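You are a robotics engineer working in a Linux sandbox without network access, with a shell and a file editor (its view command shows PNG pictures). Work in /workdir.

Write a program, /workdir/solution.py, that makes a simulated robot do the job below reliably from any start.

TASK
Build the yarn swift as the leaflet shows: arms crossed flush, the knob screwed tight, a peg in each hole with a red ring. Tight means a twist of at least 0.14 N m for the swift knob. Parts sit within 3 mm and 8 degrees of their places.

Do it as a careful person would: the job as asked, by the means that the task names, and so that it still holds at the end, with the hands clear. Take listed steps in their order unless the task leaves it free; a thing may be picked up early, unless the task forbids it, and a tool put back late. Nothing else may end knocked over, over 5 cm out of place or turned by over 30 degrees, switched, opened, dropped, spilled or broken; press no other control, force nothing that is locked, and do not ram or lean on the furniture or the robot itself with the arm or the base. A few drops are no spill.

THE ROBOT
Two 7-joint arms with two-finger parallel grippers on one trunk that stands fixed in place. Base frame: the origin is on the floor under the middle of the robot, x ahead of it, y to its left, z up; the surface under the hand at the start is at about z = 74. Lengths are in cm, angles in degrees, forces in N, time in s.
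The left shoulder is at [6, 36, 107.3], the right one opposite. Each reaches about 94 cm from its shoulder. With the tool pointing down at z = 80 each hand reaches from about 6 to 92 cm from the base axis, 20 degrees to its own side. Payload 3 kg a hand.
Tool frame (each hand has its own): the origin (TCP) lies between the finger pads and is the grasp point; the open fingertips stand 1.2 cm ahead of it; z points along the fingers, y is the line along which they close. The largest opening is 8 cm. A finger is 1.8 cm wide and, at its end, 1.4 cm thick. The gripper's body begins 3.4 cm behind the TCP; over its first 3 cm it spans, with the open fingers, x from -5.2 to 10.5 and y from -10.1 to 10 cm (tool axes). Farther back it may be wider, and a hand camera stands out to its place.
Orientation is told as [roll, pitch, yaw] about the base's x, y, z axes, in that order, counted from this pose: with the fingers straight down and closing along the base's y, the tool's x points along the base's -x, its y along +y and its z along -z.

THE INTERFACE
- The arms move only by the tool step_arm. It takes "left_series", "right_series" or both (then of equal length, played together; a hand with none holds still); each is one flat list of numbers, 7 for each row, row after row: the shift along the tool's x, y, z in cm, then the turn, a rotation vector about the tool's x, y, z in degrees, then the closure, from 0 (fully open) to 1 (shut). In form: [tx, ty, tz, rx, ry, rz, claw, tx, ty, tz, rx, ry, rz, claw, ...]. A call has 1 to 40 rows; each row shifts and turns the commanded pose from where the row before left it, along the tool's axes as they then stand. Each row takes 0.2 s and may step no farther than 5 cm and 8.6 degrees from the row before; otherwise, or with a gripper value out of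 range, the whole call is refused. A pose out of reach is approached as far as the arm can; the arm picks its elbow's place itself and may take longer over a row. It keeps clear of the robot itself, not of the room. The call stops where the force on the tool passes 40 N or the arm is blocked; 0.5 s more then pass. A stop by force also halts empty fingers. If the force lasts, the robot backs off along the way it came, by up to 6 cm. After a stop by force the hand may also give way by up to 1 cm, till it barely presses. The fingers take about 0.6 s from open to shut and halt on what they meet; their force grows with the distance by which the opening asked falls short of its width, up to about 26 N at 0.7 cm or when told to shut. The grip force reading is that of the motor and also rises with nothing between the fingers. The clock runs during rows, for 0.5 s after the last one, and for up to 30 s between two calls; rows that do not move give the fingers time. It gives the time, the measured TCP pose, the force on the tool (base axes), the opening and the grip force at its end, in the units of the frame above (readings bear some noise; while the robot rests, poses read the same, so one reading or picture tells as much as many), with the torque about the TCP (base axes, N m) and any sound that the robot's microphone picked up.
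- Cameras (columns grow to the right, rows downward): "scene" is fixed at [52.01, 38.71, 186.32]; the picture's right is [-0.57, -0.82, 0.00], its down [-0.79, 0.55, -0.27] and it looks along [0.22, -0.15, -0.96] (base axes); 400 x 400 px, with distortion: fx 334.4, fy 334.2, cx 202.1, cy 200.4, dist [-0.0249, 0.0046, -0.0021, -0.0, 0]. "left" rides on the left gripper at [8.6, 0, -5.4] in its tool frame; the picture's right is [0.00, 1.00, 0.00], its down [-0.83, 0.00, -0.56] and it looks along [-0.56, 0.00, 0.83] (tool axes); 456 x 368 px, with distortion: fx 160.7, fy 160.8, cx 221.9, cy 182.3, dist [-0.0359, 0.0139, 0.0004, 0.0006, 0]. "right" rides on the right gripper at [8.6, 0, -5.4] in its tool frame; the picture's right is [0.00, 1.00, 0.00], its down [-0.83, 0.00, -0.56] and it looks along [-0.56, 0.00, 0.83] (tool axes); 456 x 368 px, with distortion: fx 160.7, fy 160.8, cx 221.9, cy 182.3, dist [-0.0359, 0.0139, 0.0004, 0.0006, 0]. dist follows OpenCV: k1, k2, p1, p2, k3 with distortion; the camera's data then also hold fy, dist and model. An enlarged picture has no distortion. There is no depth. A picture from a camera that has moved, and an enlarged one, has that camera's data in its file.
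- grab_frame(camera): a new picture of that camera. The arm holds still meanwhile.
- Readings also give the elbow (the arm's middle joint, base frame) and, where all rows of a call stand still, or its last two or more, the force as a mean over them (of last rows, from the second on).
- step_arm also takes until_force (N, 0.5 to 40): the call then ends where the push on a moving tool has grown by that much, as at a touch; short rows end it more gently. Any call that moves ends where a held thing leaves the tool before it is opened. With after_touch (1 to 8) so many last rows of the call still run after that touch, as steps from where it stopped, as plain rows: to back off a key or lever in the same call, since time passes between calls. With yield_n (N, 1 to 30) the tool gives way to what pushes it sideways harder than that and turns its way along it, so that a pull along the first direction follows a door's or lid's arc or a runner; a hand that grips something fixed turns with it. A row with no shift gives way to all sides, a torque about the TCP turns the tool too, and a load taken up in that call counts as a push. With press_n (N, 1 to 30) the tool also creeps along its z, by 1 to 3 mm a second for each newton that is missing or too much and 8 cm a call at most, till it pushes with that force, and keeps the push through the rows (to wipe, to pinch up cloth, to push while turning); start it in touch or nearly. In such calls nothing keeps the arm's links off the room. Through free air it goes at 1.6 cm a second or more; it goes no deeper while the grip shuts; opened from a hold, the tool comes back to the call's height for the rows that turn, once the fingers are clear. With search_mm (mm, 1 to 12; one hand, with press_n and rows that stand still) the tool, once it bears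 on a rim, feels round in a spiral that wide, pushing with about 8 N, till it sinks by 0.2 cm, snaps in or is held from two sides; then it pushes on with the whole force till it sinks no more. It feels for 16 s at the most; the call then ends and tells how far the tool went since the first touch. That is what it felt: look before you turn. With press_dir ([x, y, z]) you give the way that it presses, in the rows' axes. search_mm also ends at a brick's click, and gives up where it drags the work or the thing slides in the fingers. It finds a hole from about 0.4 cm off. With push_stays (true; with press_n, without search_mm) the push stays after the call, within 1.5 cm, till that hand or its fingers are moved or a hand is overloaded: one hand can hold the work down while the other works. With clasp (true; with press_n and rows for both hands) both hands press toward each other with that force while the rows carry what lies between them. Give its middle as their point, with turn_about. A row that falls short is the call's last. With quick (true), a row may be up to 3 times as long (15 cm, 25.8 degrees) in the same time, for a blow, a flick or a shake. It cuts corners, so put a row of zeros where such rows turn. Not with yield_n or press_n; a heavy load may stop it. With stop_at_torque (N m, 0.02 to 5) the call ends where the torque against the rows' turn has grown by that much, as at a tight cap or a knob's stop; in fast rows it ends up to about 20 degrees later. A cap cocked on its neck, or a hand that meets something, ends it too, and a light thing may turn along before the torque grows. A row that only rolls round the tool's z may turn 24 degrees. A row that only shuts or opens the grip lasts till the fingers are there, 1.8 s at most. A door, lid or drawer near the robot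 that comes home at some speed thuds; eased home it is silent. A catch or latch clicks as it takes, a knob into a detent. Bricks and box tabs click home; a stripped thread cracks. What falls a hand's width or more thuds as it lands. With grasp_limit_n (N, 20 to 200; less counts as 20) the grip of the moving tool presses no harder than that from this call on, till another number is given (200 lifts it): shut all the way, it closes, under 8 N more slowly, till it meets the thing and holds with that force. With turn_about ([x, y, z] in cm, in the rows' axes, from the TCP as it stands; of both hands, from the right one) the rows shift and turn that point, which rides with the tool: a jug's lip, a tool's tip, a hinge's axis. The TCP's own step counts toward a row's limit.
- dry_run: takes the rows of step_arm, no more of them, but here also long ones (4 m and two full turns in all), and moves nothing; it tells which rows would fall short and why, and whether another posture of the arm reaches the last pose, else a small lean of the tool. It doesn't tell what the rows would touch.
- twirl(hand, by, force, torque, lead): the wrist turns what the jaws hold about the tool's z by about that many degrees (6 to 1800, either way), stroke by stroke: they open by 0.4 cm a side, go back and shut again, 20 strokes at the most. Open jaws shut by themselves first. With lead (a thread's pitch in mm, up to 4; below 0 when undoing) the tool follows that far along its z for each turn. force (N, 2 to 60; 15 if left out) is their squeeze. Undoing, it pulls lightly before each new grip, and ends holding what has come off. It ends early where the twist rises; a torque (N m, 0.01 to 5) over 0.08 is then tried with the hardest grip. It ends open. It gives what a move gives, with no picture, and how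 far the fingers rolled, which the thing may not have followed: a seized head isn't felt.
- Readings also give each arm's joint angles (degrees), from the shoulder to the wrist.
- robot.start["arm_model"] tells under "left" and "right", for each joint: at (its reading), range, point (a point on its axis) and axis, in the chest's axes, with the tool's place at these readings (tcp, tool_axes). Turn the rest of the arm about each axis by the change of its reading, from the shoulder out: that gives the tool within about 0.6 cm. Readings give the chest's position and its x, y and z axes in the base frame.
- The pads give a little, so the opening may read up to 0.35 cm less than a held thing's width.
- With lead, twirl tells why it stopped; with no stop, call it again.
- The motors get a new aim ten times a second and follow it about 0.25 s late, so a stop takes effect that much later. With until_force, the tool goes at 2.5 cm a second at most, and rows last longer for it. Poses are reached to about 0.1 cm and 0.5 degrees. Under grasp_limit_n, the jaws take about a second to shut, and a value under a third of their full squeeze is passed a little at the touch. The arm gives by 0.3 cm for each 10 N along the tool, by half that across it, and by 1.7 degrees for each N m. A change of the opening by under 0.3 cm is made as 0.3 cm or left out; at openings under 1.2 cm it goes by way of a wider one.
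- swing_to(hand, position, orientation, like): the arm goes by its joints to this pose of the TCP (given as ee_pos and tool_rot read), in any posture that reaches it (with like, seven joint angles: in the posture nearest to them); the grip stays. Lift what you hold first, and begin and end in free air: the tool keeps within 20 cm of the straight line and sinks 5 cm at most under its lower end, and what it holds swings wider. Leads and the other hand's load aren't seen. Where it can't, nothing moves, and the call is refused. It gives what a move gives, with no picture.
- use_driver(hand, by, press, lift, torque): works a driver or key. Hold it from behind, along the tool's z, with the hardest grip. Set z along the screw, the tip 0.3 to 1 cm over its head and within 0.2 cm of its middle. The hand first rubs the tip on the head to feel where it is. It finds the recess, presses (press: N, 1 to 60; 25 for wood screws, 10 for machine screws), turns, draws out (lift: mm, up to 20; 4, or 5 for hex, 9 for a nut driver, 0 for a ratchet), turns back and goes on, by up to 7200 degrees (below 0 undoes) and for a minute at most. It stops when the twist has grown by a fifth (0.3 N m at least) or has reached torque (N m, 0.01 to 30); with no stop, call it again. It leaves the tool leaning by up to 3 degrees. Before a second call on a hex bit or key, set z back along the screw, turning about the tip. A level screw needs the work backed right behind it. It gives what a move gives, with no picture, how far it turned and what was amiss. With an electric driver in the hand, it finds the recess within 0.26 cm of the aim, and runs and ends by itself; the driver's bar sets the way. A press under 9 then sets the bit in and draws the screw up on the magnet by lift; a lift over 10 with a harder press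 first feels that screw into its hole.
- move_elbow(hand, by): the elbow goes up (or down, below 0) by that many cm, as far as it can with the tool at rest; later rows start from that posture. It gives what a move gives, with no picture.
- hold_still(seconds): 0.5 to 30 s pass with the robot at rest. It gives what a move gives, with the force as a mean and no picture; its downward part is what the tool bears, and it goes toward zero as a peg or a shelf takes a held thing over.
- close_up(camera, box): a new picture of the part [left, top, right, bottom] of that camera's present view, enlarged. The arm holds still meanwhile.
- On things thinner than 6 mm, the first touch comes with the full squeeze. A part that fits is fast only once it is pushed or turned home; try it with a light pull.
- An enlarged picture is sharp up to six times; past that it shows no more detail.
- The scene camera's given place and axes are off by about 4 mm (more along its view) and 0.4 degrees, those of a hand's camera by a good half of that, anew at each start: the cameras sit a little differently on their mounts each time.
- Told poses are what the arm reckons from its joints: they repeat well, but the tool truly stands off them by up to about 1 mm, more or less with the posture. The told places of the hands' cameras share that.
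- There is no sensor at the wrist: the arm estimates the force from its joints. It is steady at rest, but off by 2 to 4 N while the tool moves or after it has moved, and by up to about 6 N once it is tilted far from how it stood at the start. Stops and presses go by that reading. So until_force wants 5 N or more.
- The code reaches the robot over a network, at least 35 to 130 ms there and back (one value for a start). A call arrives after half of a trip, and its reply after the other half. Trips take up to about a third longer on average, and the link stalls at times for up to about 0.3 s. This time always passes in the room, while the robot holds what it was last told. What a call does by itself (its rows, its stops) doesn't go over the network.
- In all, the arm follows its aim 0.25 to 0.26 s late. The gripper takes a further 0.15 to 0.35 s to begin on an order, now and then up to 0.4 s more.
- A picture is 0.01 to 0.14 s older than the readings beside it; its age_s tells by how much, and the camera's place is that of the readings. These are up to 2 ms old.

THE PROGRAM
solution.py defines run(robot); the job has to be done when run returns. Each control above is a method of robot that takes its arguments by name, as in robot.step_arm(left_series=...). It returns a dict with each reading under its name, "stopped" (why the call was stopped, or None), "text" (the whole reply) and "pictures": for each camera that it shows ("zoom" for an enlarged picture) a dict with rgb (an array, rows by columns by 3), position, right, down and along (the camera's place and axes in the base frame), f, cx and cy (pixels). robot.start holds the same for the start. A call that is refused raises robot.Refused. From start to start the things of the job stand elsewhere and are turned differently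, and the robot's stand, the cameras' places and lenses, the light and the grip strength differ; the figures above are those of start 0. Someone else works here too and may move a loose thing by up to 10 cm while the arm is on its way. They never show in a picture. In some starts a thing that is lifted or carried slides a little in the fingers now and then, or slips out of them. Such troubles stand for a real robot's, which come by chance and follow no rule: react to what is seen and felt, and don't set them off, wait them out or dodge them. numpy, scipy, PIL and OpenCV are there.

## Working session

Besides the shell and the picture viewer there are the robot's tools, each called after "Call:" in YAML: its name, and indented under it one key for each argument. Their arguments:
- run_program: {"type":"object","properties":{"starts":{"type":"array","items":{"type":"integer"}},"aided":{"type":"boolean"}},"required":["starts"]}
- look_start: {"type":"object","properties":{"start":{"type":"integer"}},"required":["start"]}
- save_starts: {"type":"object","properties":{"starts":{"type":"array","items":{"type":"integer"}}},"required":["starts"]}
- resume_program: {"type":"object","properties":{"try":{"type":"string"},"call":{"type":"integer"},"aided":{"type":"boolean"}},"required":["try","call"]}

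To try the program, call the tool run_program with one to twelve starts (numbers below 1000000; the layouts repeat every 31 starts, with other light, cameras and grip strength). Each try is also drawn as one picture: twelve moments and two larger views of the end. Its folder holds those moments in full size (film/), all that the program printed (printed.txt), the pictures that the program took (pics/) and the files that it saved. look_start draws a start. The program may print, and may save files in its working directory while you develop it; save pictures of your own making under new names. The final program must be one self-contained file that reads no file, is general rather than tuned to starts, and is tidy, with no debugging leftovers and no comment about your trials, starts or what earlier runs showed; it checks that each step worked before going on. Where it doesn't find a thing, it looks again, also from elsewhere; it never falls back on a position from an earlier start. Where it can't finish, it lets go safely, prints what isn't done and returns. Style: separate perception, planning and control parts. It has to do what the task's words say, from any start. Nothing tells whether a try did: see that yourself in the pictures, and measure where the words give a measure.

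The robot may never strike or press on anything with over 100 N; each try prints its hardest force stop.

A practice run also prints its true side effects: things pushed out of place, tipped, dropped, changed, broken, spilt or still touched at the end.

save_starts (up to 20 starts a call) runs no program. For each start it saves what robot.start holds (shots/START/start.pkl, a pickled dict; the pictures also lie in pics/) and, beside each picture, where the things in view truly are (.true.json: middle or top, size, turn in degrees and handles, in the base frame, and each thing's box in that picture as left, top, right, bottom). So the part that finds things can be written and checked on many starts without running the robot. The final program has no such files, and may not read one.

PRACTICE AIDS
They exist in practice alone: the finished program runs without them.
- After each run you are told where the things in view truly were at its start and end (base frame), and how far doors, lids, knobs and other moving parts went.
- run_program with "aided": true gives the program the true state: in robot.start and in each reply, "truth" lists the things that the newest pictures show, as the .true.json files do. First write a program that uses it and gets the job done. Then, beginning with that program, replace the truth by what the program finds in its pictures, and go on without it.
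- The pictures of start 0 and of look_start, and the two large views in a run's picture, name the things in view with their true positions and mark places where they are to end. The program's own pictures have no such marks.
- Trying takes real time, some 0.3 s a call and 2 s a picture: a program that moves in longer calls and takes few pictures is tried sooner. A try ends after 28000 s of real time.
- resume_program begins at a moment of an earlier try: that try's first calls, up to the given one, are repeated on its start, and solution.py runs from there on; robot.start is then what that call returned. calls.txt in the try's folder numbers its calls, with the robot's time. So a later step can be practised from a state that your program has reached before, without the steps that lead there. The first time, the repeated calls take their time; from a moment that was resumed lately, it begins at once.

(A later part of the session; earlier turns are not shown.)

```bash
cd /workdir && cat src/12_parts.py src/14_observer.py
```

```text
# =============================================================================
# Perception: the parts of the kit, each with its origin in the middle of its underside
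# =============================================================================

TABLE = 74.0
BASE_RADIUS, BASE_TOP, HUB_TOP, SPINDLE_TOP = 7.95, 2.0, 4.0, 8.4
ARM_LENGTH, ARM_WIDTH, ARM_HEIGHT = 35.0, 3.4, 2.0
HOLE_RADII = (8.5, 12.0, 15.5)
PEG_LENGTH, TENON = 10.8, 1.5
RACK_HEIGHT, RACK_HOLES = 2.0, (-7.5, -2.5, 2.5, 7.5)
ARMS = ("lower arm", "upper arm")
PEGS = ("peg 1", "peg 2", "peg 3", "peg 4")
SEAT = {"ring": 4.0, "lower arm": 5.0, "upper arm": 5.0, "knob": 7.2}

Part = namedtuple("Part", "shape boxes balls")


def box(half_x, half_y, bottom, top):
    return [(-half_x, -half_y, bottom), (half_x, half_y, top)]


def balls(xs, ys, zs, radius):
    return np.array([(x, y, z, radius) for x in xs for y in ys for z in zs])


def ball_ring(ring_radius, z, radius):
    points, _ = circle(ring_radius, (0, 0, z), radius)
    return np.c_[points, np.full(len(points), radius)]


def block(half_x, half_y, top):
    corners = itertools.product((-half_x, half_x), (-half_y, half_y), (0, top))
    edges = [(a, b) for a, b in itertools.combinations(corners, 2) if np.count_nonzero(np.subtract(a, b)) == 1]
    return Blocks([box(half_x, half_y, 0, top)], edges, [])


def swift_arm(notch_up):
    end, side, notch, top = ARM_LENGTH / 2, ARM_WIDTH / 2, 1.75, ARM_HEIGHT
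    cut, whole = (top, 0.0) if notch_up else (0.0, top)
    boxes = [[(-end, -side, 0), (-notch, side, top)], [(notch, -side, 0), (end, side, top)],
             box(notch + 0.1, side, *sorted((whole, top / 2)))]
    flank = [(-end, whole), (end, whole), (end, cut), (notch, cut), (notch, top / 2),
             (-notch, top / 2), (-notch, cut), (-end, cut)]
    edges = []
    for (x, z), (x2, z2) in zip(flank, flank[1:] + flank[:1]):
        edges += [((x, y, z), (x2, y, z2)) for y in (-side, side)] + [((x, -side, z), (x, side, z))]
    marks = [(0.445, (0, 0, top / 2 if notch_up else top))]
    for x, radius in itertools.product(HOLE_RADII, (1.04, 0.642, 0.525)):
        marks += [(radius, (way * x, 0, top + 0.02)) for way in (-1, 1)]
    return Part(Blocks(boxes, edges, marks), np.array(boxes),
                balls(np.linspace(-16.6, 16.6, 29), (-0.75, 0.75), (1.0,), 1.15))


PARTS = {
    "foot": Part(
        Turned([(0, 0), (7.78, 0), (7.95, 0.28), (7.95, 1.61), (7.36, 2.0), (3.4, 2.0), (2.2, 3.0),
                (2.2, HUB_TOP), (0.392, HUB_TOP), (0.392, 7.27), (0.4, 7.28), (0.4, 8.26),
                (0.298, 8.42), (0, 8.42)], creases=(7, 8, 9, 12), spacing=0.2),
        np.array([box(7.4, 3.1, 0, 2), box(3.1, 7.4, 0, 2), box(5.7, 5.7, 0, 2),
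                  box(2.0, 2.0, 2, HUB_TOP), box(0.4, 0.4, HUB_TOP, SPINDLE_TOP)]),
        np.vstack([ball_ring(r, 0.8, 1.1) for r in (7.0, 5.3, 3.6)] + [ball_ring(1.3, 3.0, 1.1),
                  balls((0,), (0,), np.arange(4.4, 8.1, 0.6), 0.45)])),
    "ring": Part(
        Turned([(0, 0), (1.5, 0), (1.5, 1.0), (0, 1.0)], creases=(2,), marks=[(0.427, 1.0)], spacing=0.1),
        np.array([box(1.55, 0.9, 0, 1), box(0.9, 1.55, 0, 1), box(1.3, 1.3, 0, 1)]),
        ball_ring(1.0, 0.5, 0.65)),
    "lower arm": swift_arm(notch_up=True),
    "upper arm": swift_arm(notch_up=False),
    "knob": Part(
        Turned([(0, 0), (1.094, 0), (1.094, 0.62), (1.682, 1.12), (1.682, 2.07), (1.5, 2.31), (0, 2.6)],
               spacing=0.1),
        np.array([box(1.75, 1.0, 1.0, 2.5), box(1.0, 1.75, 1.0, 2.5), box(1.45, 1.45, 1.0, 2.5),
                  box(1.1, 1.1, 0, 1.0)]),
        np.vstack([ball_ring(0.7, 1.55, 1.1), balls((0,), (0,), (0.7,), 1.2)])),
    "peg": Part(
        Turned([(0, 0), (0.35, 0), (0.498, 0.22), (0.498, TENON), (0.795, TENON), (0.795, 2.2),
                (0.648, 3.0), (0.648, 9.2), (0.89, 10.0), (0.6, PEG_LENGTH), (0, PEG_LENGTH)], spacing=0.12),
        np.array([box(0.55, 0.55, 0, TENON), box(0.85, 0.85, TENON, PEG_LENGTH)]),
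        balls((0,), (0,), np.linspace(0.7, 9.95, 13), 0.9)),
    "rack": Part(block(10.0, 2.21, RACK_HEIGHT), np.array([box(10.0, 2.21, 0, RACK_HEIGHT)]),
                 balls(np.linspace(-9, 9, 16), (-1.25, 0.0, 1.25), (1.0,), 1.15)),
}


def kind_of(name):
    return "peg" if name in PEGS else name


def part_of(name):
    return PARTS[kind_of(name)]


def placed_balls(name, pose):
    own = part_of(name).balls
    return np.c_[carry(pose, own[:, :3]), own[:, 3]]


def middle_of(name, pose):
    return carry(pose, part_of(name).balls[:, :3].mean(0))


def upright_pivot(name, pose):
    """A frame on a part that stands level at its middle, however the part lies."""
    return inverse(pose) @ level(middle_of(name, pose), yaw_of(pose))


def resting(name, position, yaw, lean=0.0):
    """The pose of a part that rests on a level surface at `position`; a round one may lean along the yaw."""
    pose = frame(rotation=turn(0.0, lean, yaw))
    depth = (part_of(name).shape.profile @ (np.sin(np.radians(abs(lean))), -pose[2, 2])).max() if lean else 0.0
    return shifted(pose, position - middle_of(name, pose) * [1, 1, 0] + depth * UP)


def hand_screens(opening):
    """The boxes of the fingers and of the gripper's body that hide things from its camera."""
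    half = opening / 2
    boxes = [[(-3.0, -10.5, -9.0), (2.3, 10.5, -3.65)]]
    for near, far, wide, back, front in ((-0.1, 1.55, 1.0, -1.0, 1.3), (0.5, 2.2, 1.15, -2.0, -0.6),
                                         (0.6, 3.0, 1.25, -3.7, -1.8)):
        boxes.append([(-wide, half + near, back), (wide, half + far, front)])
        boxes.append([(-wide, -half - far, back), (wide, -half - near, front)])
    return np.array(boxes)


# =============================================================================
# Perception: keeping the world up to date
# =============================================================================

# The regions of a part, in its own frame, of which enlarged pictures are taken.
FOCUS = {"foot": [box(2.4, 2.4, 3.0, SPINDLE_TOP)], "ring": [box(1.5, 1.5, 0, 1)], "knob": [box(1.7, 1.7, 0, 2.6)],
         "lower arm": [box(2.8, 1.7, 0, 2)], "upper arm": [box(2.8, 1.7, 0, 2)], "rack": [box(10, 2.2, 0, 2)],
         "peg": [box(0.9, 0.9, 0, 3.2), box(0.9, 0.9, 7.5, PEG_LENGTH)]}
SHAFT = [box(0.9, 0.9, TENON, PEG_LENGTH)]
LEAST_SUPPORT = 0.66


def corners(region, margin):
    low, high = np.array(region, float)
    return np.array(list(itertools.product(*zip(low - margin, high + margin))))


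def stances(name, hint):
    """The poses in which a part may have come to rest at a hinted place."""
    position = hint[:3, 3]
    if name in PEGS:
        return [resting(name, position, yaw_of(hint) + way, 90) for way in (0, 180)]
    if name in ARMS or position[2] > TABLE + HUB_TOP - 0.5:
        return [hint]
    leans = (62, 90, 165) if name == "knob" else (35, 90)
    return [hint] + [resting(name, position, yaw, lean) for lean in leans for yaw in range(0, 360, 45)]


class Observer:
    """Measures where the things are in the pictures of the hands' cameras."""

    def __init__(self, world):
        self.world = world

    # ---- single parts ----

    def screened(self, hand, name, views):
        """The views with everything that may hide a part in them."""
        screens = self.world.screens([name])
        if hand.load not in (None, name):
            screens.append((hand.load_pose, part_of(hand.load).boxes))
        return [view.behind(screens) for view in views]

    def match(self, hand, wide, name, pose, spread, focus=None):
        """Fits a part's outline in the wide view and in enlarged pictures."""
        shape = part_of(name).shape
        pivot = hand.grip if name == hand.load else upright_pivot(name, pose)
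        if max(spread[:3]) > 0.9:
            pose = fit_outline(self.screened(hand, name, [wide]), shape, pose, spread, pivot).pose
            spread = 0.5 * np.array(spread)
        views = [wide] + [hand.look_closer(wide, carry(pose, corners(region, max(spread[:3]))))
                          for region in focus or FOCUS[kind_of(name)]]
        return fit_outline(self.screened(hand, name, views), shape, pose, spread, pivot)

    def locate(self, hand, wide, name, spread, focus=None):
        """Measures a part that is near where it was last seen."""
        match = self.match(hand, wide, name, self.world.poses[name], spread, focus)
        if match.support < LEAST_SUPPORT:
            self.world.forget(name)
            raise Setback(f"the {name} isn't where it was last seen")
        self.world.move(name, match.pose)
        return match.pose

    def pinpoint(self, hand, wide, name, reach):
        """Measures a part, however it lies, that may be off by `reach` cm."""
        pose = self.world.poses[name]
        if lean_of(pose) > 4:
            return self.locate(hand, wide, name, (reach, reach, 0.2, 2, 2, (2.5 if name in ARMS else 12) * reach))
        return self.locate(hand, wide, name, (reach, reach, 0.15, 0, 0, 2.5 * reach * (name in ARMS)))

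    def measure_load(self, hand, wide):
        """Measures how the part sits in the fingers, searching more widely if it has slid."""
        matches = []
        for spread in ((0.3, 0.12, 0.3, 1, 2.5, 1), (0.9, 0.15, 0.9, 1, 6, 1), (1.6, 0.2, 1.6, 2, 20, 2)):
            matches.append(self.match(hand, wide, hand.load, hand.load_pose, spread))
            if matches[-1].support > 0.84:
                break
        best = max(matches, key=lambda match: match.support)
        if best.support < LEAST_SUPPORT:
            raise Setback(f"the {hand.load} can't be made out in the fingers")
        hand.held = inverse(wide.tool) @ best.pose

    def identify(self, hand, name, hint, views):
        """Tells from close views of a hinted place whether a dropped part is there, and notes how it lies."""
        shape, views = part_of(name).shape, self.screened(hand, name, views)
        swing = 10 if name in ARMS + PEGS else 20

        def fitted(pose, share):
            spread = share * np.array([1.5 + (name in ARMS + PEGS), 1.5, 1.2, swing, swing, swing])
            return fit_outline(views, shape, pose, spread, upright_pivot(name, pose))

        matches = sorted((fitted(pose, 1.0) for pose in stances(name, hint)), key=lambda match: -match.support)
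        best = max((fitted(match.pose, 0.4) for match in matches[:4]), key=lambda match: match.support)
        if best.support < LEAST_SUPPORT:
            return False
        pose, world = best.pose, self.world
        flat = lean_of(pose) < (2.5 if name in ARMS else 10)
        world.move(name, level(pose[:3, 3], yaw_of(pose)) if flat else pose)
        if flat and name in SEAT and world.seated(name):
            world.mount(name, world.poses[name])
        return True

    def depth_in_hole(self, hand, hole, focus):
        """How far the tip of the held peg is under the arm's top; an arm that it pushes on tips away."""
        match = self.match(hand, hand.look(), hole.arm, self.world.poses[hole.arm], (0.3, 0.3, 0.3, 1, 4, 2), focus)
        x, y, z = carry(inverse(match.pose), hand.load_pose[:3, 3])
        return ARM_HEIGHT - z if match.support > LEAST_SUPPORT and np.hypot(x - hole.offset, y) < 0.6 else 0.0

    def read_rings(self, wide, name):
        """Notes how red the rings round an arm's inner, middle and outer holes are."""
        pose, logs = self.world.poses[name], np.log(wide.rgb + 6)
        redness = logs[..., 0] - logs[..., 1:].max(-1)
        scores = []
        for radius in HOLE_RADII:
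            points = carry(pose, np.vstack([circle(0.84, (x, 0, ARM_HEIGHT), 0.2)[0] for x in (-radius, radius)]))
            points = points[wide.sees(points)]
            scores.append(np.median(wide.sample(redness, wide.project(points))) if len(points) > 8 else -np.inf)
        if np.isfinite(scores).all():
            self.world.redness[name] += scores

    def calibrate(self, hand, name, pairs):
        """Finds the camera's true place on the hand from pairs of views of one thing."""
        pose, tools, sightings = self.world.poses[name], [], []
        for pair in pairs:
            views, shape = self.screened(hand, name, pair), part_of(name).shape
            match = fit_outline(views, shape, pose, (1.0, 1.0, 0.6, 0.6, 0.6, name == "rack"))
            match = fit_outline(views, shape, match.pose, (0.3, 0.3, 0.3, 0.3, 0.3, 0.5 * (name == "rack")))
            if match.support > LEAST_SUPPORT:
                tools.append(pair[0].tool)
                sightings.append(carry(inverse(pair[0].camera), match.pose[:3, 3]))
        if len(tools) < len(pairs) - 1:
            self.world.forget(name)
            raise Setback(f"the {name} isn't where it was last seen")
        mount, position, miss = fit_mount(tools, sightings, hand.mount, TABLE)
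        if miss > 0.5:
            raise Setback(f"the views of the {name} don't agree")
        hand.mount, hand.calibrated = mount, True
        self.world.move(name, level(position, yaw_of(pose)))

    # ---- the table as a whole ----

    def vanished(self, view):
        """The things in whose place this view shows the bare table."""
        bare = (Survey.tint(view)[..., 0] < 0.06).astype(np.uint8)
        depth = cv2.distanceTransform(cv2.medianBlur(bare, 3), cv2.DIST_L2, 3)
        names = []
        for name, pose in self.world.poses.items():
            centres = placed_balls(name, pose)[:, :3]
            distances = np.linalg.norm(centres - view.eye, axis=-1)
            misses = view.sample(depth, view.project(centres)) * distances / view.focal[0]
            if name not in self.world.mounted and (view.sees(centres) & (distances < 50) & (misses > 1)).mean() > 0.1:
                names.append(name)
        return names

    def watch(self, wide):
        """Raises a setback if something has left its place."""
        names = self.vanished(wide)
        for name in names:
            self.world.forget(name)
        if names:
            raise Setback("moved: " + ", ".join(names))

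    def start_survey(self, views):
        """Maps the table from these views, drops the things that have left their places, and finds the foot."""
        world, survey = self.world, Survey(views)
        if not world.inset.any():
            world.inset = CELL * cv2.distanceTransform(survey.top, cv2.DIST_L2, 5)
            world.backdrop = survey.find_backdrop()
        survey.top = world.inset > 1.2
        for name in itertools.chain(*map(self.vanished, views)):
            world.forget(name)
        if "foot" not in world.poses:
            for hint in survey.hints("foot", ()):
                world.move("foot", survey.refine("foot", hint))
        return survey

    def take_stock(self, survey, examine):
        """Searches for whatever isn't known; `examine` is called to look closely at a thing that was lost."""
        world = self.world
        for name, pose in world.poses.items():
            survey.explain(name, pose)
        for name in world.missing():
            if name in PEGS and "rack" in world.poses:
                for position in world.rack_holes():
                    if name not in world.poses and survey.peg_stands(level(position)):
                        world.move(name, level(position))
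            hints = [] if name in world.poses else world.spindle_hints(name) + survey.hints(name, world.missing())
            for hint in hints:
                if name in PEGS or name in SEAT and name in world.lost:
                    examine(name, hint)
                else:
                    world.move(name, survey.refine(name, hint))
                if name in world.poses:
                    break
            if name in world.poses:
                survey.explain(name, world.poses[name])

    # ---- the swift ----

    def read_cross(self, hand, wide):
        """Finds how the arms on the spindle stand, after they may have turned."""
        world, tint = self.world, Survey.tint(wide)
        arms = [name for name in ARMS if name in world.mounted]
        along = np.r_[np.arange(-17, -8, 0.5), np.arange(8.5, 17.5, 0.5)]
        stations = [(x, y, SEAT["lower arm"] + 1.6) for x in along for y in (-1.2, 0, 1.2)]

        def tints(yaw, points):
            return wide.sample(tint, wide.project(carry(level(world.axis, yaw), points)))

        def cover(yaw):
            return sum(np.mean(tints(yaw + 90 * k, stations)[:, 0] > 0.14) for k in range(len(arms)))

        def shade(yaw):
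            red, _, bright = np.nanmedian(tints(yaw, [(x, 0, 7.0) for x in (-6, -5, -4, 4, 5, 6)]), 0)
            return red - bright

        yaw = max(np.arange(0, 180 / len(arms)), key=cover)
        if len(arms) == 2:
            yaw = min((yaw, yaw + 90), key=shade)
        before = yaw_of(world.poses["lower arm"])
        world.move("lower arm", level(world.axis + SEAT["lower arm"] * UP, before + wrapped(yaw - before, 180)))
        self.locate(hand, wide, "foot", (1.2, 1.2, 0, 0, 0, 0))
        self.locate(hand, wide, arms[-1], (0.3, 0.3, 0.4, 0, 0, 5), [box(9, 1.7, 0, 2)])

    def knob_gap(self, hand, wide):
        """How far the knob stands over its seat."""
        knob = self.locate(hand, wide, "knob", (0.5, 0.5, 0.4, 0, 0, 0))
        return knob[2, 3] - TABLE - SEAT["knob"]

    def read_hole(self, hand, wide, hole, names):
        """Notes a peg that stands in this hole, under the first of the names that is free."""
        for name in [name for name in names if name not in self.world.poses][:1]:
            match = self.match(hand, wide, name, level(hole.position), (0.4, 0.4, 0.3, 2, 2, 0), SHAFT)
            if match.support > LEAST_SUPPORT:
                self.world.mount(name, match.pose)
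```

```bash
cd /workdir && cat src/13_survey.py debug.py
```

```text
# =============================================================================
# Perception: finding things on the table
# =============================================================================

LOOK_ALIKE = {"ring": "knob", "knob": "ring", "lower arm": "upper arm", "upper arm": "lower arm"}
CELL = 0.5
GRID = np.stack(np.meshgrid(np.arange(40, 112, CELL), np.arange(-70, 100, CELL), indexing="ij"), -1)


def ramp(values, low, high):
    return np.clip((values - low) / (high - low), 0.0, 1.0)


def kernel(inside, size):
    """A filter that averages over the cells for which inside(x, y) holds."""
    x, y = np.meshgrid(*[np.arange(-size, size + CELL / 2, CELL)] * 2, indexing="ij")
    return inside(x, y).astype(np.float32)


def ring_kernel(inner, outer):
    return kernel(lambda x, y: (np.hypot(x, y) >= inner) & (np.hypot(x, y) <= outer), np.ceil(outer))


def bar_kernels(length, width, yaw):
    """Filters for a bar that lies at this yaw, and for the margin round it."""
    along = heading(yaw)

    def within(x, y, margin):
        return ((np.abs(x * along[0] + y * along[1]) <= length / 2 + margin)
                & (np.abs(y * along[0] - x * along[1]) <= width / 2 + margin))

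    size = np.ceil(length / 2 + 3.5)
    return (kernel(lambda x, y: within(x, y, -0.2), size),
            kernel(lambda x, y: within(x, y, 2.6) & ~within(x, y, 1.0), size))


class Survey:
    """Maps of the table from a few views, and the search for each kind of part in them.

    The table's top is green; wood and brass are warmer, and the leaflet is white.
    """

    def __init__(self, views):
        self.views = views
        self.tints = [self.tint(view) for view in views]
        self.solid = [ramp(t[..., 0], 0.06, 0.14) for t in self.tints]
        self.warm = [s * ramp(t[..., 0] - t[..., 1], 0.12, 0.25) for s, t in zip(self.solid, self.tints)]
        self.known = [np.zeros(s.shape, bool) for s in self.solid]
        self.floor = np.full(GRID.shape[:2], TABLE)
        green = np.nan_to_num(1 - self.plan(self.solid, 0.0)).max(0) > 0.7
        green &= np.nanmin(np.nan_to_num(np.abs(self.plan([t[..., 1] for t in self.tints], 0.0)), nan=1), 0) < 0.1
        green = cv2.morphologyEx(green.astype(np.uint8), cv2.MORPH_OPEN, np.ones((5, 5), np.uint8))
        contours, _ = cv2.findContours(green, cv2.RETR_EXTERNAL, cv2.CHAIN_APPROX_SIMPLE)
        self.top = np.zeros_like(green)
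        if contours:
            cv2.fillConvexPoly(self.top, cv2.convexHull(max(contours, key=cv2.contourArea)), 1)

    @staticmethod
    def tint(view):
        """Redness, blueness and brightness against the table; NaN where the hand is in the way."""
        logs = np.log(cv2.GaussianBlur(view.rgb, (0, 0), 0.7) + 6)
        tint = np.dstack([logs[..., 0] - logs[..., 1], logs[..., 2] - logs[..., 1], logs[..., 1]])
        columns, rows = np.meshgrid(np.arange(0, view.size[0], 4), np.arange(0, view.size[1], 4))
        rays = np.dstack([(np.dstack([columns, rows]) - view.centre) / view.focal, np.ones(rows.shape)])
        clear = view.unscreened(carry(view.camera, 20 * rays)).astype(np.uint8)
        clear = cv2.resize(cv2.erode(clear, np.ones((3, 3), np.uint8)), tuple(int(s) for s in view.size))
        clear[[0, -1]] = clear[:, [0, -1]] = 0
        greenish = (clear > 0) & (tint[..., 0] < -0.05) & (tint[..., 1] < 0.03) & (tint[..., 2] > 3.6)
        if greenish.any():
            tint -= np.median(tint[greenish], 0)
        tint[clear == 0] = np.nan
        return tint

    def read(self, images, points):
        return np.array([view.sample(image, view.project(points)) for view, image in zip(self.views, images)])

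    def plan(self, images, height):
        """Each view's image as it falls on the places at this height over what things can rest on."""
        return self.read(images, np.dstack([GRID, self.floor + height]))

    @staticmethod
    def silhouette(view, spheres):
        mask = np.zeros(view.rgb.shape[:2], np.uint8)
        depths = carry(inverse(view.camera), spheres[:, :3])[:, 2]
        for pixel, radius, depth in zip(view.project(spheres[:, :3]), spheres[:, 3], depths):
            if depth > 3:
                size = view.focal[0] * (radius + 0.35) / depth + 1
                cv2.circle(mask, (int(round(pixel[0])), int(round(pixel[1]))), int(round(size)), 1, -1)
        return mask > 0

    def explain(self, name, pose):
        """Takes a known thing out of the search; on the dark foot, paler things can still be made out."""
        spheres = placed_balls(name, pose)
        if name == "foot":
            self.floor[np.linalg.norm(GRID - pose[:2, 3], axis=-1) < BASE_RADIUS] = TABLE + BASE_TOP
            for view, tint, solid, warm in zip(self.views, self.tints, self.solid, self.warm):
                mask = self.silhouette(view, spheres) & (solid > 0)
                if mask.any():
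                    pale = ramp(tint[mask, 2] - np.percentile(tint[mask, 2], 35), 0.3, 0.55)
                    solid[mask] *= pale
                    warm[mask] *= pale
            spheres = spheres[spheres[:, 2] > TABLE + HUB_TOP]
        for view, known in zip(self.views, self.known):
            known |= self.silhouette(view, spheres)

    def open_images(self, images):
        """The images with NaN wherever a known thing is seen."""
        copies = [image.astype(np.float32) for image in images]
        for image, known in zip(copies, self.known):
            image[known] = np.nan
        return copies

    def evidence(self, images, height):
        """The weighted sum of the views at a height, and the sum of the weights."""
        maps = self.plan(self.open_images(images), height)
        nearness = [np.minimum(1, 1600 / (((GRID - v.eye[:2]) ** 2).sum(-1) + (v.eye[2] - TABLE) ** 2)) ** 2
                    for v in self.views]
        weights = np.isfinite(maps) * np.array(nearness)
        return (np.nan_to_num(maps) * weights).sum(0).astype(np.float32), weights.sum(0).astype(np.float32)

    def contrast(self, inner, outer, body, margin):
        """How much more of the body than of its margin is filled, at each place."""
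        def share(evidence, window, doubt):
            total, weight = (cv2.filter2D(e, -1, window / window.sum()) for e in evidence)
            return total / (weight + doubt)
        return (share(inner, body, 0.04) - share(outer, margin, 0.01)) * self.top

    @staticmethod
    def peaks(score, least, apart, count):
        """The cells of the best places in a map."""
        score, found = score.copy(), []
        while len(found) < count and score.max() > least:
            cell = np.unravel_index(score.argmax(), score.shape)
            found.append(cell)
            score[np.linalg.norm(GRID - GRID[cell], axis=-1) < apart] = 0
        return found

    def discs(self, radius, height, least, count):
        score = self.contrast(self.evidence(self.warm, height), self.evidence(self.solid, height),
                              ring_kernel(0, 0.85 * radius), ring_kernel(radius + 1.0, radius + 2.2))
        return [level((*GRID[cell], self.floor[cell])) for cell in self.peaks(score, least, 2 * radius, count)]

    def bars(self, length, width, heights, least, count):
        """Poses of long things; the first of the heights is that of one that lies flat."""
        yaws = np.arange(0, 180, 4 if length > 20 else 10)
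        windows = [bar_kernels(length, width, yaw) for yaw in yaws]
        maps = [(self.evidence(self.warm, height), self.evidence(self.solid, height)) for height in heights]
        scores = np.array([[self.contrast(*pair, *window) for window in windows] for pair in maps])
        best, found = scores.max((0, 1)), []
        for _ in range(count):
            for cell in self.peaks(best, least, 1, 1):
                layer, index = np.unravel_index(scores[(..., *cell)].argmax(), scores.shape[:2])
                pose = level((*GRID[cell], self.floor[cell] + heights[layer] - heights[0]), yaws[index])
                found.append(pose)
                local = np.abs((GRID - GRID[cell]) @ pose[:2, :2])
                best[(local[..., 0] < length) & (local[..., 1] < max(width, 2.5))] = 0
        return found

    def likeness(self, name, pose):
        """Above 0 where the colour at a place is that of the part rather than that of its look-alike."""
        points = [(x, 0, ARM_HEIGHT) for x in (-6, -5, -4, 4, 5, 6)] if name in ARMS else circle(0.9, UP, 1.0)[0]
        values = self.read(self.open_images(self.tints), carry(pose, points)).reshape(-1, 3)
        values = values[values[:, 0] > 0.1]
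        red, blue, bright = np.median(values, 0) if len(values) else np.zeros(3)
        ruddy = red - bright - 0.15 + (0 if name in ARMS else blue)
        return ruddy if name in ("upper arm", "knob") else -ruddy

    def hints(self, name, missing):
        """Places where a part may be, the likeliest first."""
        if name == "foot":
            return self.discs(BASE_RADIUS, 1.5, 0.45, 1)
        if name == "rack":
            return self.bars(20.0, 4.4, (1.3,), 0.4, 1)
        if name in PEGS:
            return self.bars(PEG_LENGTH, 1.5, (0.85,), 0.25, 3)
        if name in ARMS:
            spots = self.bars(ARM_LENGTH, ARM_WIDTH, (1.2, 3.5), 0.35, 2)
        else:
            spots = self.discs(1.6, 1.1, 0.25, 3)
        if LOOK_ALIKE[name] not in missing:
            return spots
        rivals = sorted(spots[:2], key=lambda pose: -self.likeness(name, pose))
        return [pose for pose in rivals[:1] if len(rivals) == 2 or self.likeness(name, pose) > 0]

    def refine(self, name, hint):
        """Fits the outline of a part that stands on the table, in the two views that are nearest to it."""
        pose = level((*hint[:2, 3], TABLE), yaw_of(hint))
        views = sorted((v for v in self.views if v.sees(pose[None, :3, 3] + UP)[0]),
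                       key=lambda v: gap(v.eye, pose[:3, 3]))
        long = name in ARMS + ("rack",)
        for spread in ((1.2 + 0.8 * long, 1.0, 0, 0, 0, 4 * long), (0.5, 0.4, 0, 0, 0, 1.5 * long)):
            pose = fit_outline(views[:2], part_of(name).shape, pose, spread).pose
        return pose

    def peg_stands(self, pose):
        """Whether a peg stands at this place."""
        shaft = carry(pose, [(0, 0, z) for z in np.arange(4.0, 10.5, 0.5)])
        wide = [cv2.dilate(np.nan_to_num(w), np.ones((3, 3), np.uint8)) + 0 * w for w in self.warm]
        values = self.read(self.open_images(wide), shaft)
        return np.isfinite(values).any() and np.nanmean(values) > 0.7

    def find_backdrop(self):
        """Balls that cover the leaflet, which stands at the back and leans away."""
        pale = [s - w for s, w in zip(self.solid, self.warm)]
        maps = self.plan(self.solid, 0.0)
        covered = (np.nan_to_num(maps, nan=1).min(0) > 0.5) & (np.nan_to_num(self.plan(pale, 0.0)).max(0) > 0.5)
        covered = cv2.morphologyEx(covered.astype(np.uint8), cv2.MORPH_CLOSE, np.ones((3, 3), np.uint8))
        contours, _ = cv2.findContours(covered & self.top, cv2.RETR_EXTERNAL, cv2.CHAIN_APPROX_SIMPLE)
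        covered[:] = 0
        for contour in contours:
            if cv2.contourArea(contour) * CELL ** 2 > 40:
                cv2.fillConvexPoly(covered, cv2.convexHull(contour), 1)
        spheres = [np.zeros((0, 4))]
        for column in np.flatnonzero(covered.any(0))[::3]:
            x, y = GRID[covered[:, column].argmax(), column]
            rise = np.arange(0, 28, 1.8)
            spheres.append(np.c_[x + 1.2 + rise * 0.35, np.full(len(rise), y), TABLE + rise, np.full(len(rise), 1.4)])
        return np.vstack(spheres)


# ---------------- development hooks (not part of the final program) ----------------
import pickle as _pk, time as _tm, traceback as _tb, builtins as _bi, zlib as _zl, base64 as _b64
np.set_printoptions(precision=2, suppress=True, linewidth=200)
_S = dict(n=0, calls=0, last=None, robot=None, job=None); _KEEP = False; _STATE = None; _HOOK = None
def _t(): return "[%4d %6.1f]" % (_S["calls"], _S["last"]["time_s"] if _S["last"] else 0)
def _log(*a):
    with open("log.txt", "a") as f: _bi.print(_t(), *a, file=f)
def print(*a):
    _log("##", *a); _bi.print(_S["calls"], *a)
def _ps(p): return "None" if p is None else "%s y%.1f l%.1f" % (p[:3, 3], yaw_of(p), lean_of(p))
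class _Robot:
    def __init__(s, r): s._r = r; s.start = r.start; s.Refused = r.Refused
    def __getattr__(s, k):
        f = getattr(s._r, k)
        def g(**a):
            r = f(**a); _S["calls"] += 1
            if "time_s" in r: _S["last"] = r
            if k in ("step_arm", "swing_to", "move_elbow"):
                h = a.get("hand") or ("left" if "left_series" in a else "right")
                with open("joints.txt", "a") as jf: _bi.print(_S["calls"], h, r[h + "_ee_pos"], r[h + "_tool_rot"], r[h + "_joint angles"], r[h + "_elbow"], file=jf)
            if r.get("truth"): _S["truth"] = r["truth"]
            if r.get("stopped"):
                h = "left" if "left_series" in a else "right"
                _log("   STOP", r["stopped"][:70], r[h + "_ee_pos"], r[h + "_contact_force"])
            for l in r.get("text", "").split("\n"):
                if "heard" in l: _log("   SOUND", l)
            return r
        return g
def _truth(*keys):
    return " ".join("%s%s y%s t%s" % (t["name"][:9], t["centre"], t.get("yaw"), t.get("tilt")) for t in _S.get("truth", []) if any(k in t["name"] for k in keys))
def _draw(m, txt):
    ims = []
    for e in m.edges[:3]:
        im = cv2.resize(e.view.rgb[:, :, ::-1].astype(np.uint8), (684, 552), interpolation=cv2.INTER_CUBIC); k = 684 / e.view.size[0]
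        hit = ((np.abs(e.offsets) < 1.5) & (e.weights > 0.4)).any(-1)
        for q, h in zip(e.pixels, hit):
            cv2.circle(im, (int(round((q[0] + .5) * k - .5)), int(round((q[1] + .5) * k - .5))), 1, (0, 255, 0) if h else (255, 0, 255), -1)
        ims.append(im)
    im = np.hstack(ims) if ims else np.zeros((50, 300, 3), np.uint8); cv2.putText(im, txt, (3, 16), 0, .55, (0, 255, 255), 1); return im
def _dump(v): return dict(rgb=v.rgb.astype(np.uint8), focal=v.focal, centre=v.centre, lens=v.lens, camera=v.camera, tool=v.tool, screens=v.screens)
_match = Observer.match
def _match2(self, hand, wide, name, pose, spread, focus=None):
    m = _match(self, hand, wide, name, pose, spread, focus); _S["n"] += 1; _S["m"] = m; d = inverse(pose) @ m.pose
    txt = "f%03d %s %s%s sup %.2f n%d" % (_S["n"], hand.name[0], "held " * (hand.load == name), name, m.support, m.count)
    _log("  ", txt, _ps(m.pose), "d", d[:3, 3], Rotation.from_matrix(d[:3, :3]).as_rotvec(degrees=True))
    cv2.imwrite("f%03d.jpg" % _S["n"], _draw(m, txt), [1, 80])
    if 0.3 < m.support < 0.72 or _KEEP: _pk.dump(dict(views=[_dump(e.view) for e in m.edges], name=name, pose=pose, spread=spread, result=m.pose), open("f%03d.pkl" % _S["n"], "wb"))
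    return m
Observer.match = _match2
_id = Observer.identify
def _id2(self, hand, name, hint, views):
    _S["n"] += 1; _pk.dump(dict(views=[_dump(v) for v in views], world=self.world.__dict__, name=name, hint=hint, truth=_S.get("truth")), open("i%03d.pkl" % _S["n"], "wb"))
    r = _id(self, hand, name, hint, views); p = self.world.poses.get(name, hint)
    m = fit_outline(self.screened(hand, name, views), part_of(name).shape, p, (1e-3, 0, 0, 0, 0, 0))
    _log("   i%03d identify" % _S["n"], name, r, "hint", _ps(hint), "->", _ps(p), "mid", middle_of(name, p), "sup %.2f" % m.support, _truth(name.split()[0] if name not in ARMS else name.split()[0]))
    cv2.imwrite("i%03d.jpg" % _S["n"], _draw(m, "i%03d %s %s %.2f" % (_S["n"], name, r, m.support)), [1, 80]); return r
Observer.identify = _id2
_ss = Observer.start_survey
def _ss2(self, views):
    _S["n"] += 1; _log("survey s%03d" % _S["n"])
    cv2.imwrite("s%03d.jpg" % _S["n"], np.hstack([v.rgb[:, :, ::-1] for v in views]).astype(np.uint8))
    _pk.dump(dict(views=[_dump(v) for v in views], world=self.world.__dict__, truth=_S.get("truth")), open("s%03d.pkl" % _S["n"], "wb"))
    return _ss(self, views)
Observer.start_survey = _ss2
_fm = fit_mount
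def fit_mount(tools, sightings, mount, height):
    r = _fm(tools, sightings, mount, height); d = inverse(mount) @ r[0]
    _pk.dump((tools, sightings, mount), open("cal%d.pkl" % _S["calls"], "wb"))
    _log("   mount", d[:3, 3], Rotation.from_matrix(d[:3, :3]).as_rotvec(degrees=True), "point", r[1], "miss %.2f" % r[2], len(tools)); return r
def _save(job):
    st = dict(world=job.world.__dict__, tight=job.tight, in_doubt=job.in_doubt, calls=_S["calls"], n=_S["n"],
              hands={n: {k: v for k, v in h.__dict__.items() if k not in ("robot", "reading")} for n, h in job.hands.items()})
    open("state%d.z" % _S["calls"], "wb").write(_zl.compress(_pk.dumps(st)))
def _wrap(cls, name, show=None):
    if not hasattr(cls, name): return
    f = getattr(cls, name)
    def g(s, *a, **k):
        if cls is Job:
            if name in ("advance", "plant", "thread_on", "rack_peg", "set_aside"): _save(s)
            _log(name, *[x.name + ":" + str(x.load) if isinstance(x, Hand) else x for x in a if isinstance(x, (Hand, str, Slide, float))])
        t0 = _tm.time(); r = f(s, *a, **k)
        if show: _log("   ->", name, show(s, r, *a))
        if cls is Planner and _tm.time() - t0 > 3: _log("   slow", name, "%.0f s" % (_tm.time() - t0))
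        return r
    setattr(cls, name, g)
for _n in ("advance", "handle", "set_down", "set_aside", "put_back", "thread_on", "start_thread", "screw_down", "plant", "rack_peg", "inspect", "look_around", "calibrate", "rake_out", "push", "slide", "examine"): _wrap(Job, _n)
for _n in ("spin_for", "slide_for", "exits", "site"): _wrap(Planner, _n)
_wrap(Job, "lower_onto", lambda s, r, *a: str(r))
_wrap(Job, "reach_for", lambda s, r, *a: "%s open %.1f cost %.1f tool %s %s" % (r[0].name, r[1].opening, r[1].cost, r[0].read("ee_pos"), r[0].read("tool_rot")))
_wrap(Observer, "take_stock", lambda s, r, *a: "missing %s " % s.world.missing() + " ".join("%s %s" % (n, p[:3, 3].round(1)) for n, p in s.world.poses.items()))
_dh = Observer.depth_in_hole
def _dh2(self, hand, hole, focus):
    r = _dh(self, hand, hole, focus); m = _S["m"]; tip = hand.load_pose[:3, 3]; tx, ty = hand.pose[:3, 0], hand.pose[:3, 1]
    a = tip - carry(self.world.poses[hole.arm], (hole.offset, 0, ARM_HEIGHT)); b = tip - carry(m.pose, (hole.offset, 0, ARM_HEIGHT))
    out = m.pose[:3, 0] * np.sign(hole.offset)
    _log("   -> depth_in_hole %s r%.1f out.y %+.1f | aimed x %.2f y %.2f z %.2f | seen x %.2f y %.2f | dlean %.1f dyaw %.1f" % (hand.name, abs(hole.offset), out @ ty, a @ tx, a @ ty, a[2], b @ tx, b @ ty, lean_of(inverse(self.world.poses[hole.arm]) @ m.pose), wrapped(yaw_of(m.pose) - yaw_of(self.world.poses[hole.arm]))), "%.2f" % r); return r
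Observer.depth_in_hole = _dh2
_wrap(Observer, "knob_gap", lambda s, r, *a: "%.2f" % r)
_wrap(Observer, "read_rings", lambda s, r, *a: str(s.world.redness[a[1]]))
_wrap(Hand, "wiggle", lambda s, r, *a: str(s.read("ee_pos")))
_wrap(Hand, "square_up", lambda s, r, *a: s.name)
_wrap(Hand, "close", lambda s, r: "width %.2f" % s.width)
_ti = Job.tighten
def _ti2(hand, idle, twists):
    n = len(twists); r = _ti(hand, idle, twists); _log("   twists", r, "idle %.2f" % idle, np.array(twists[n:]) - idle); return r
Job.tighten = staticmethod(_ti2)
def _job(robot):
    robot = _Robot(robot)
    if _STATE:
        pics = {h: robot._r.grab_frame(camera=h)["pictures"][h] for h in HANDS}
        robot.start = dict(robot._r.hold_still(seconds=0.5), pictures=pics)
    job = Job(robot)
    if _STATE:
        st = _pk.loads(_zl.decompress(_b64.b64decode(_STATE)))
        job.world.__dict__.update(st["world"]); job.tight, job.in_doubt = st["tight"], st["in_doubt"]; _S["calls"], _S["n"] = st["calls"] + 3, st["n"]
        for n, h in job.hands.items(): h.__dict__.update(st["hands"][n])
    _S["job"] = job
    return job
def run(robot):
    try:
        job = _job(robot)
        if not (_HOOK and _HOOK(job)): job.run()
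    except Exception:
        _log(_tb.format_exc()); _bi.print(_tb.format_exc()[-900:])
    _log("end")
```

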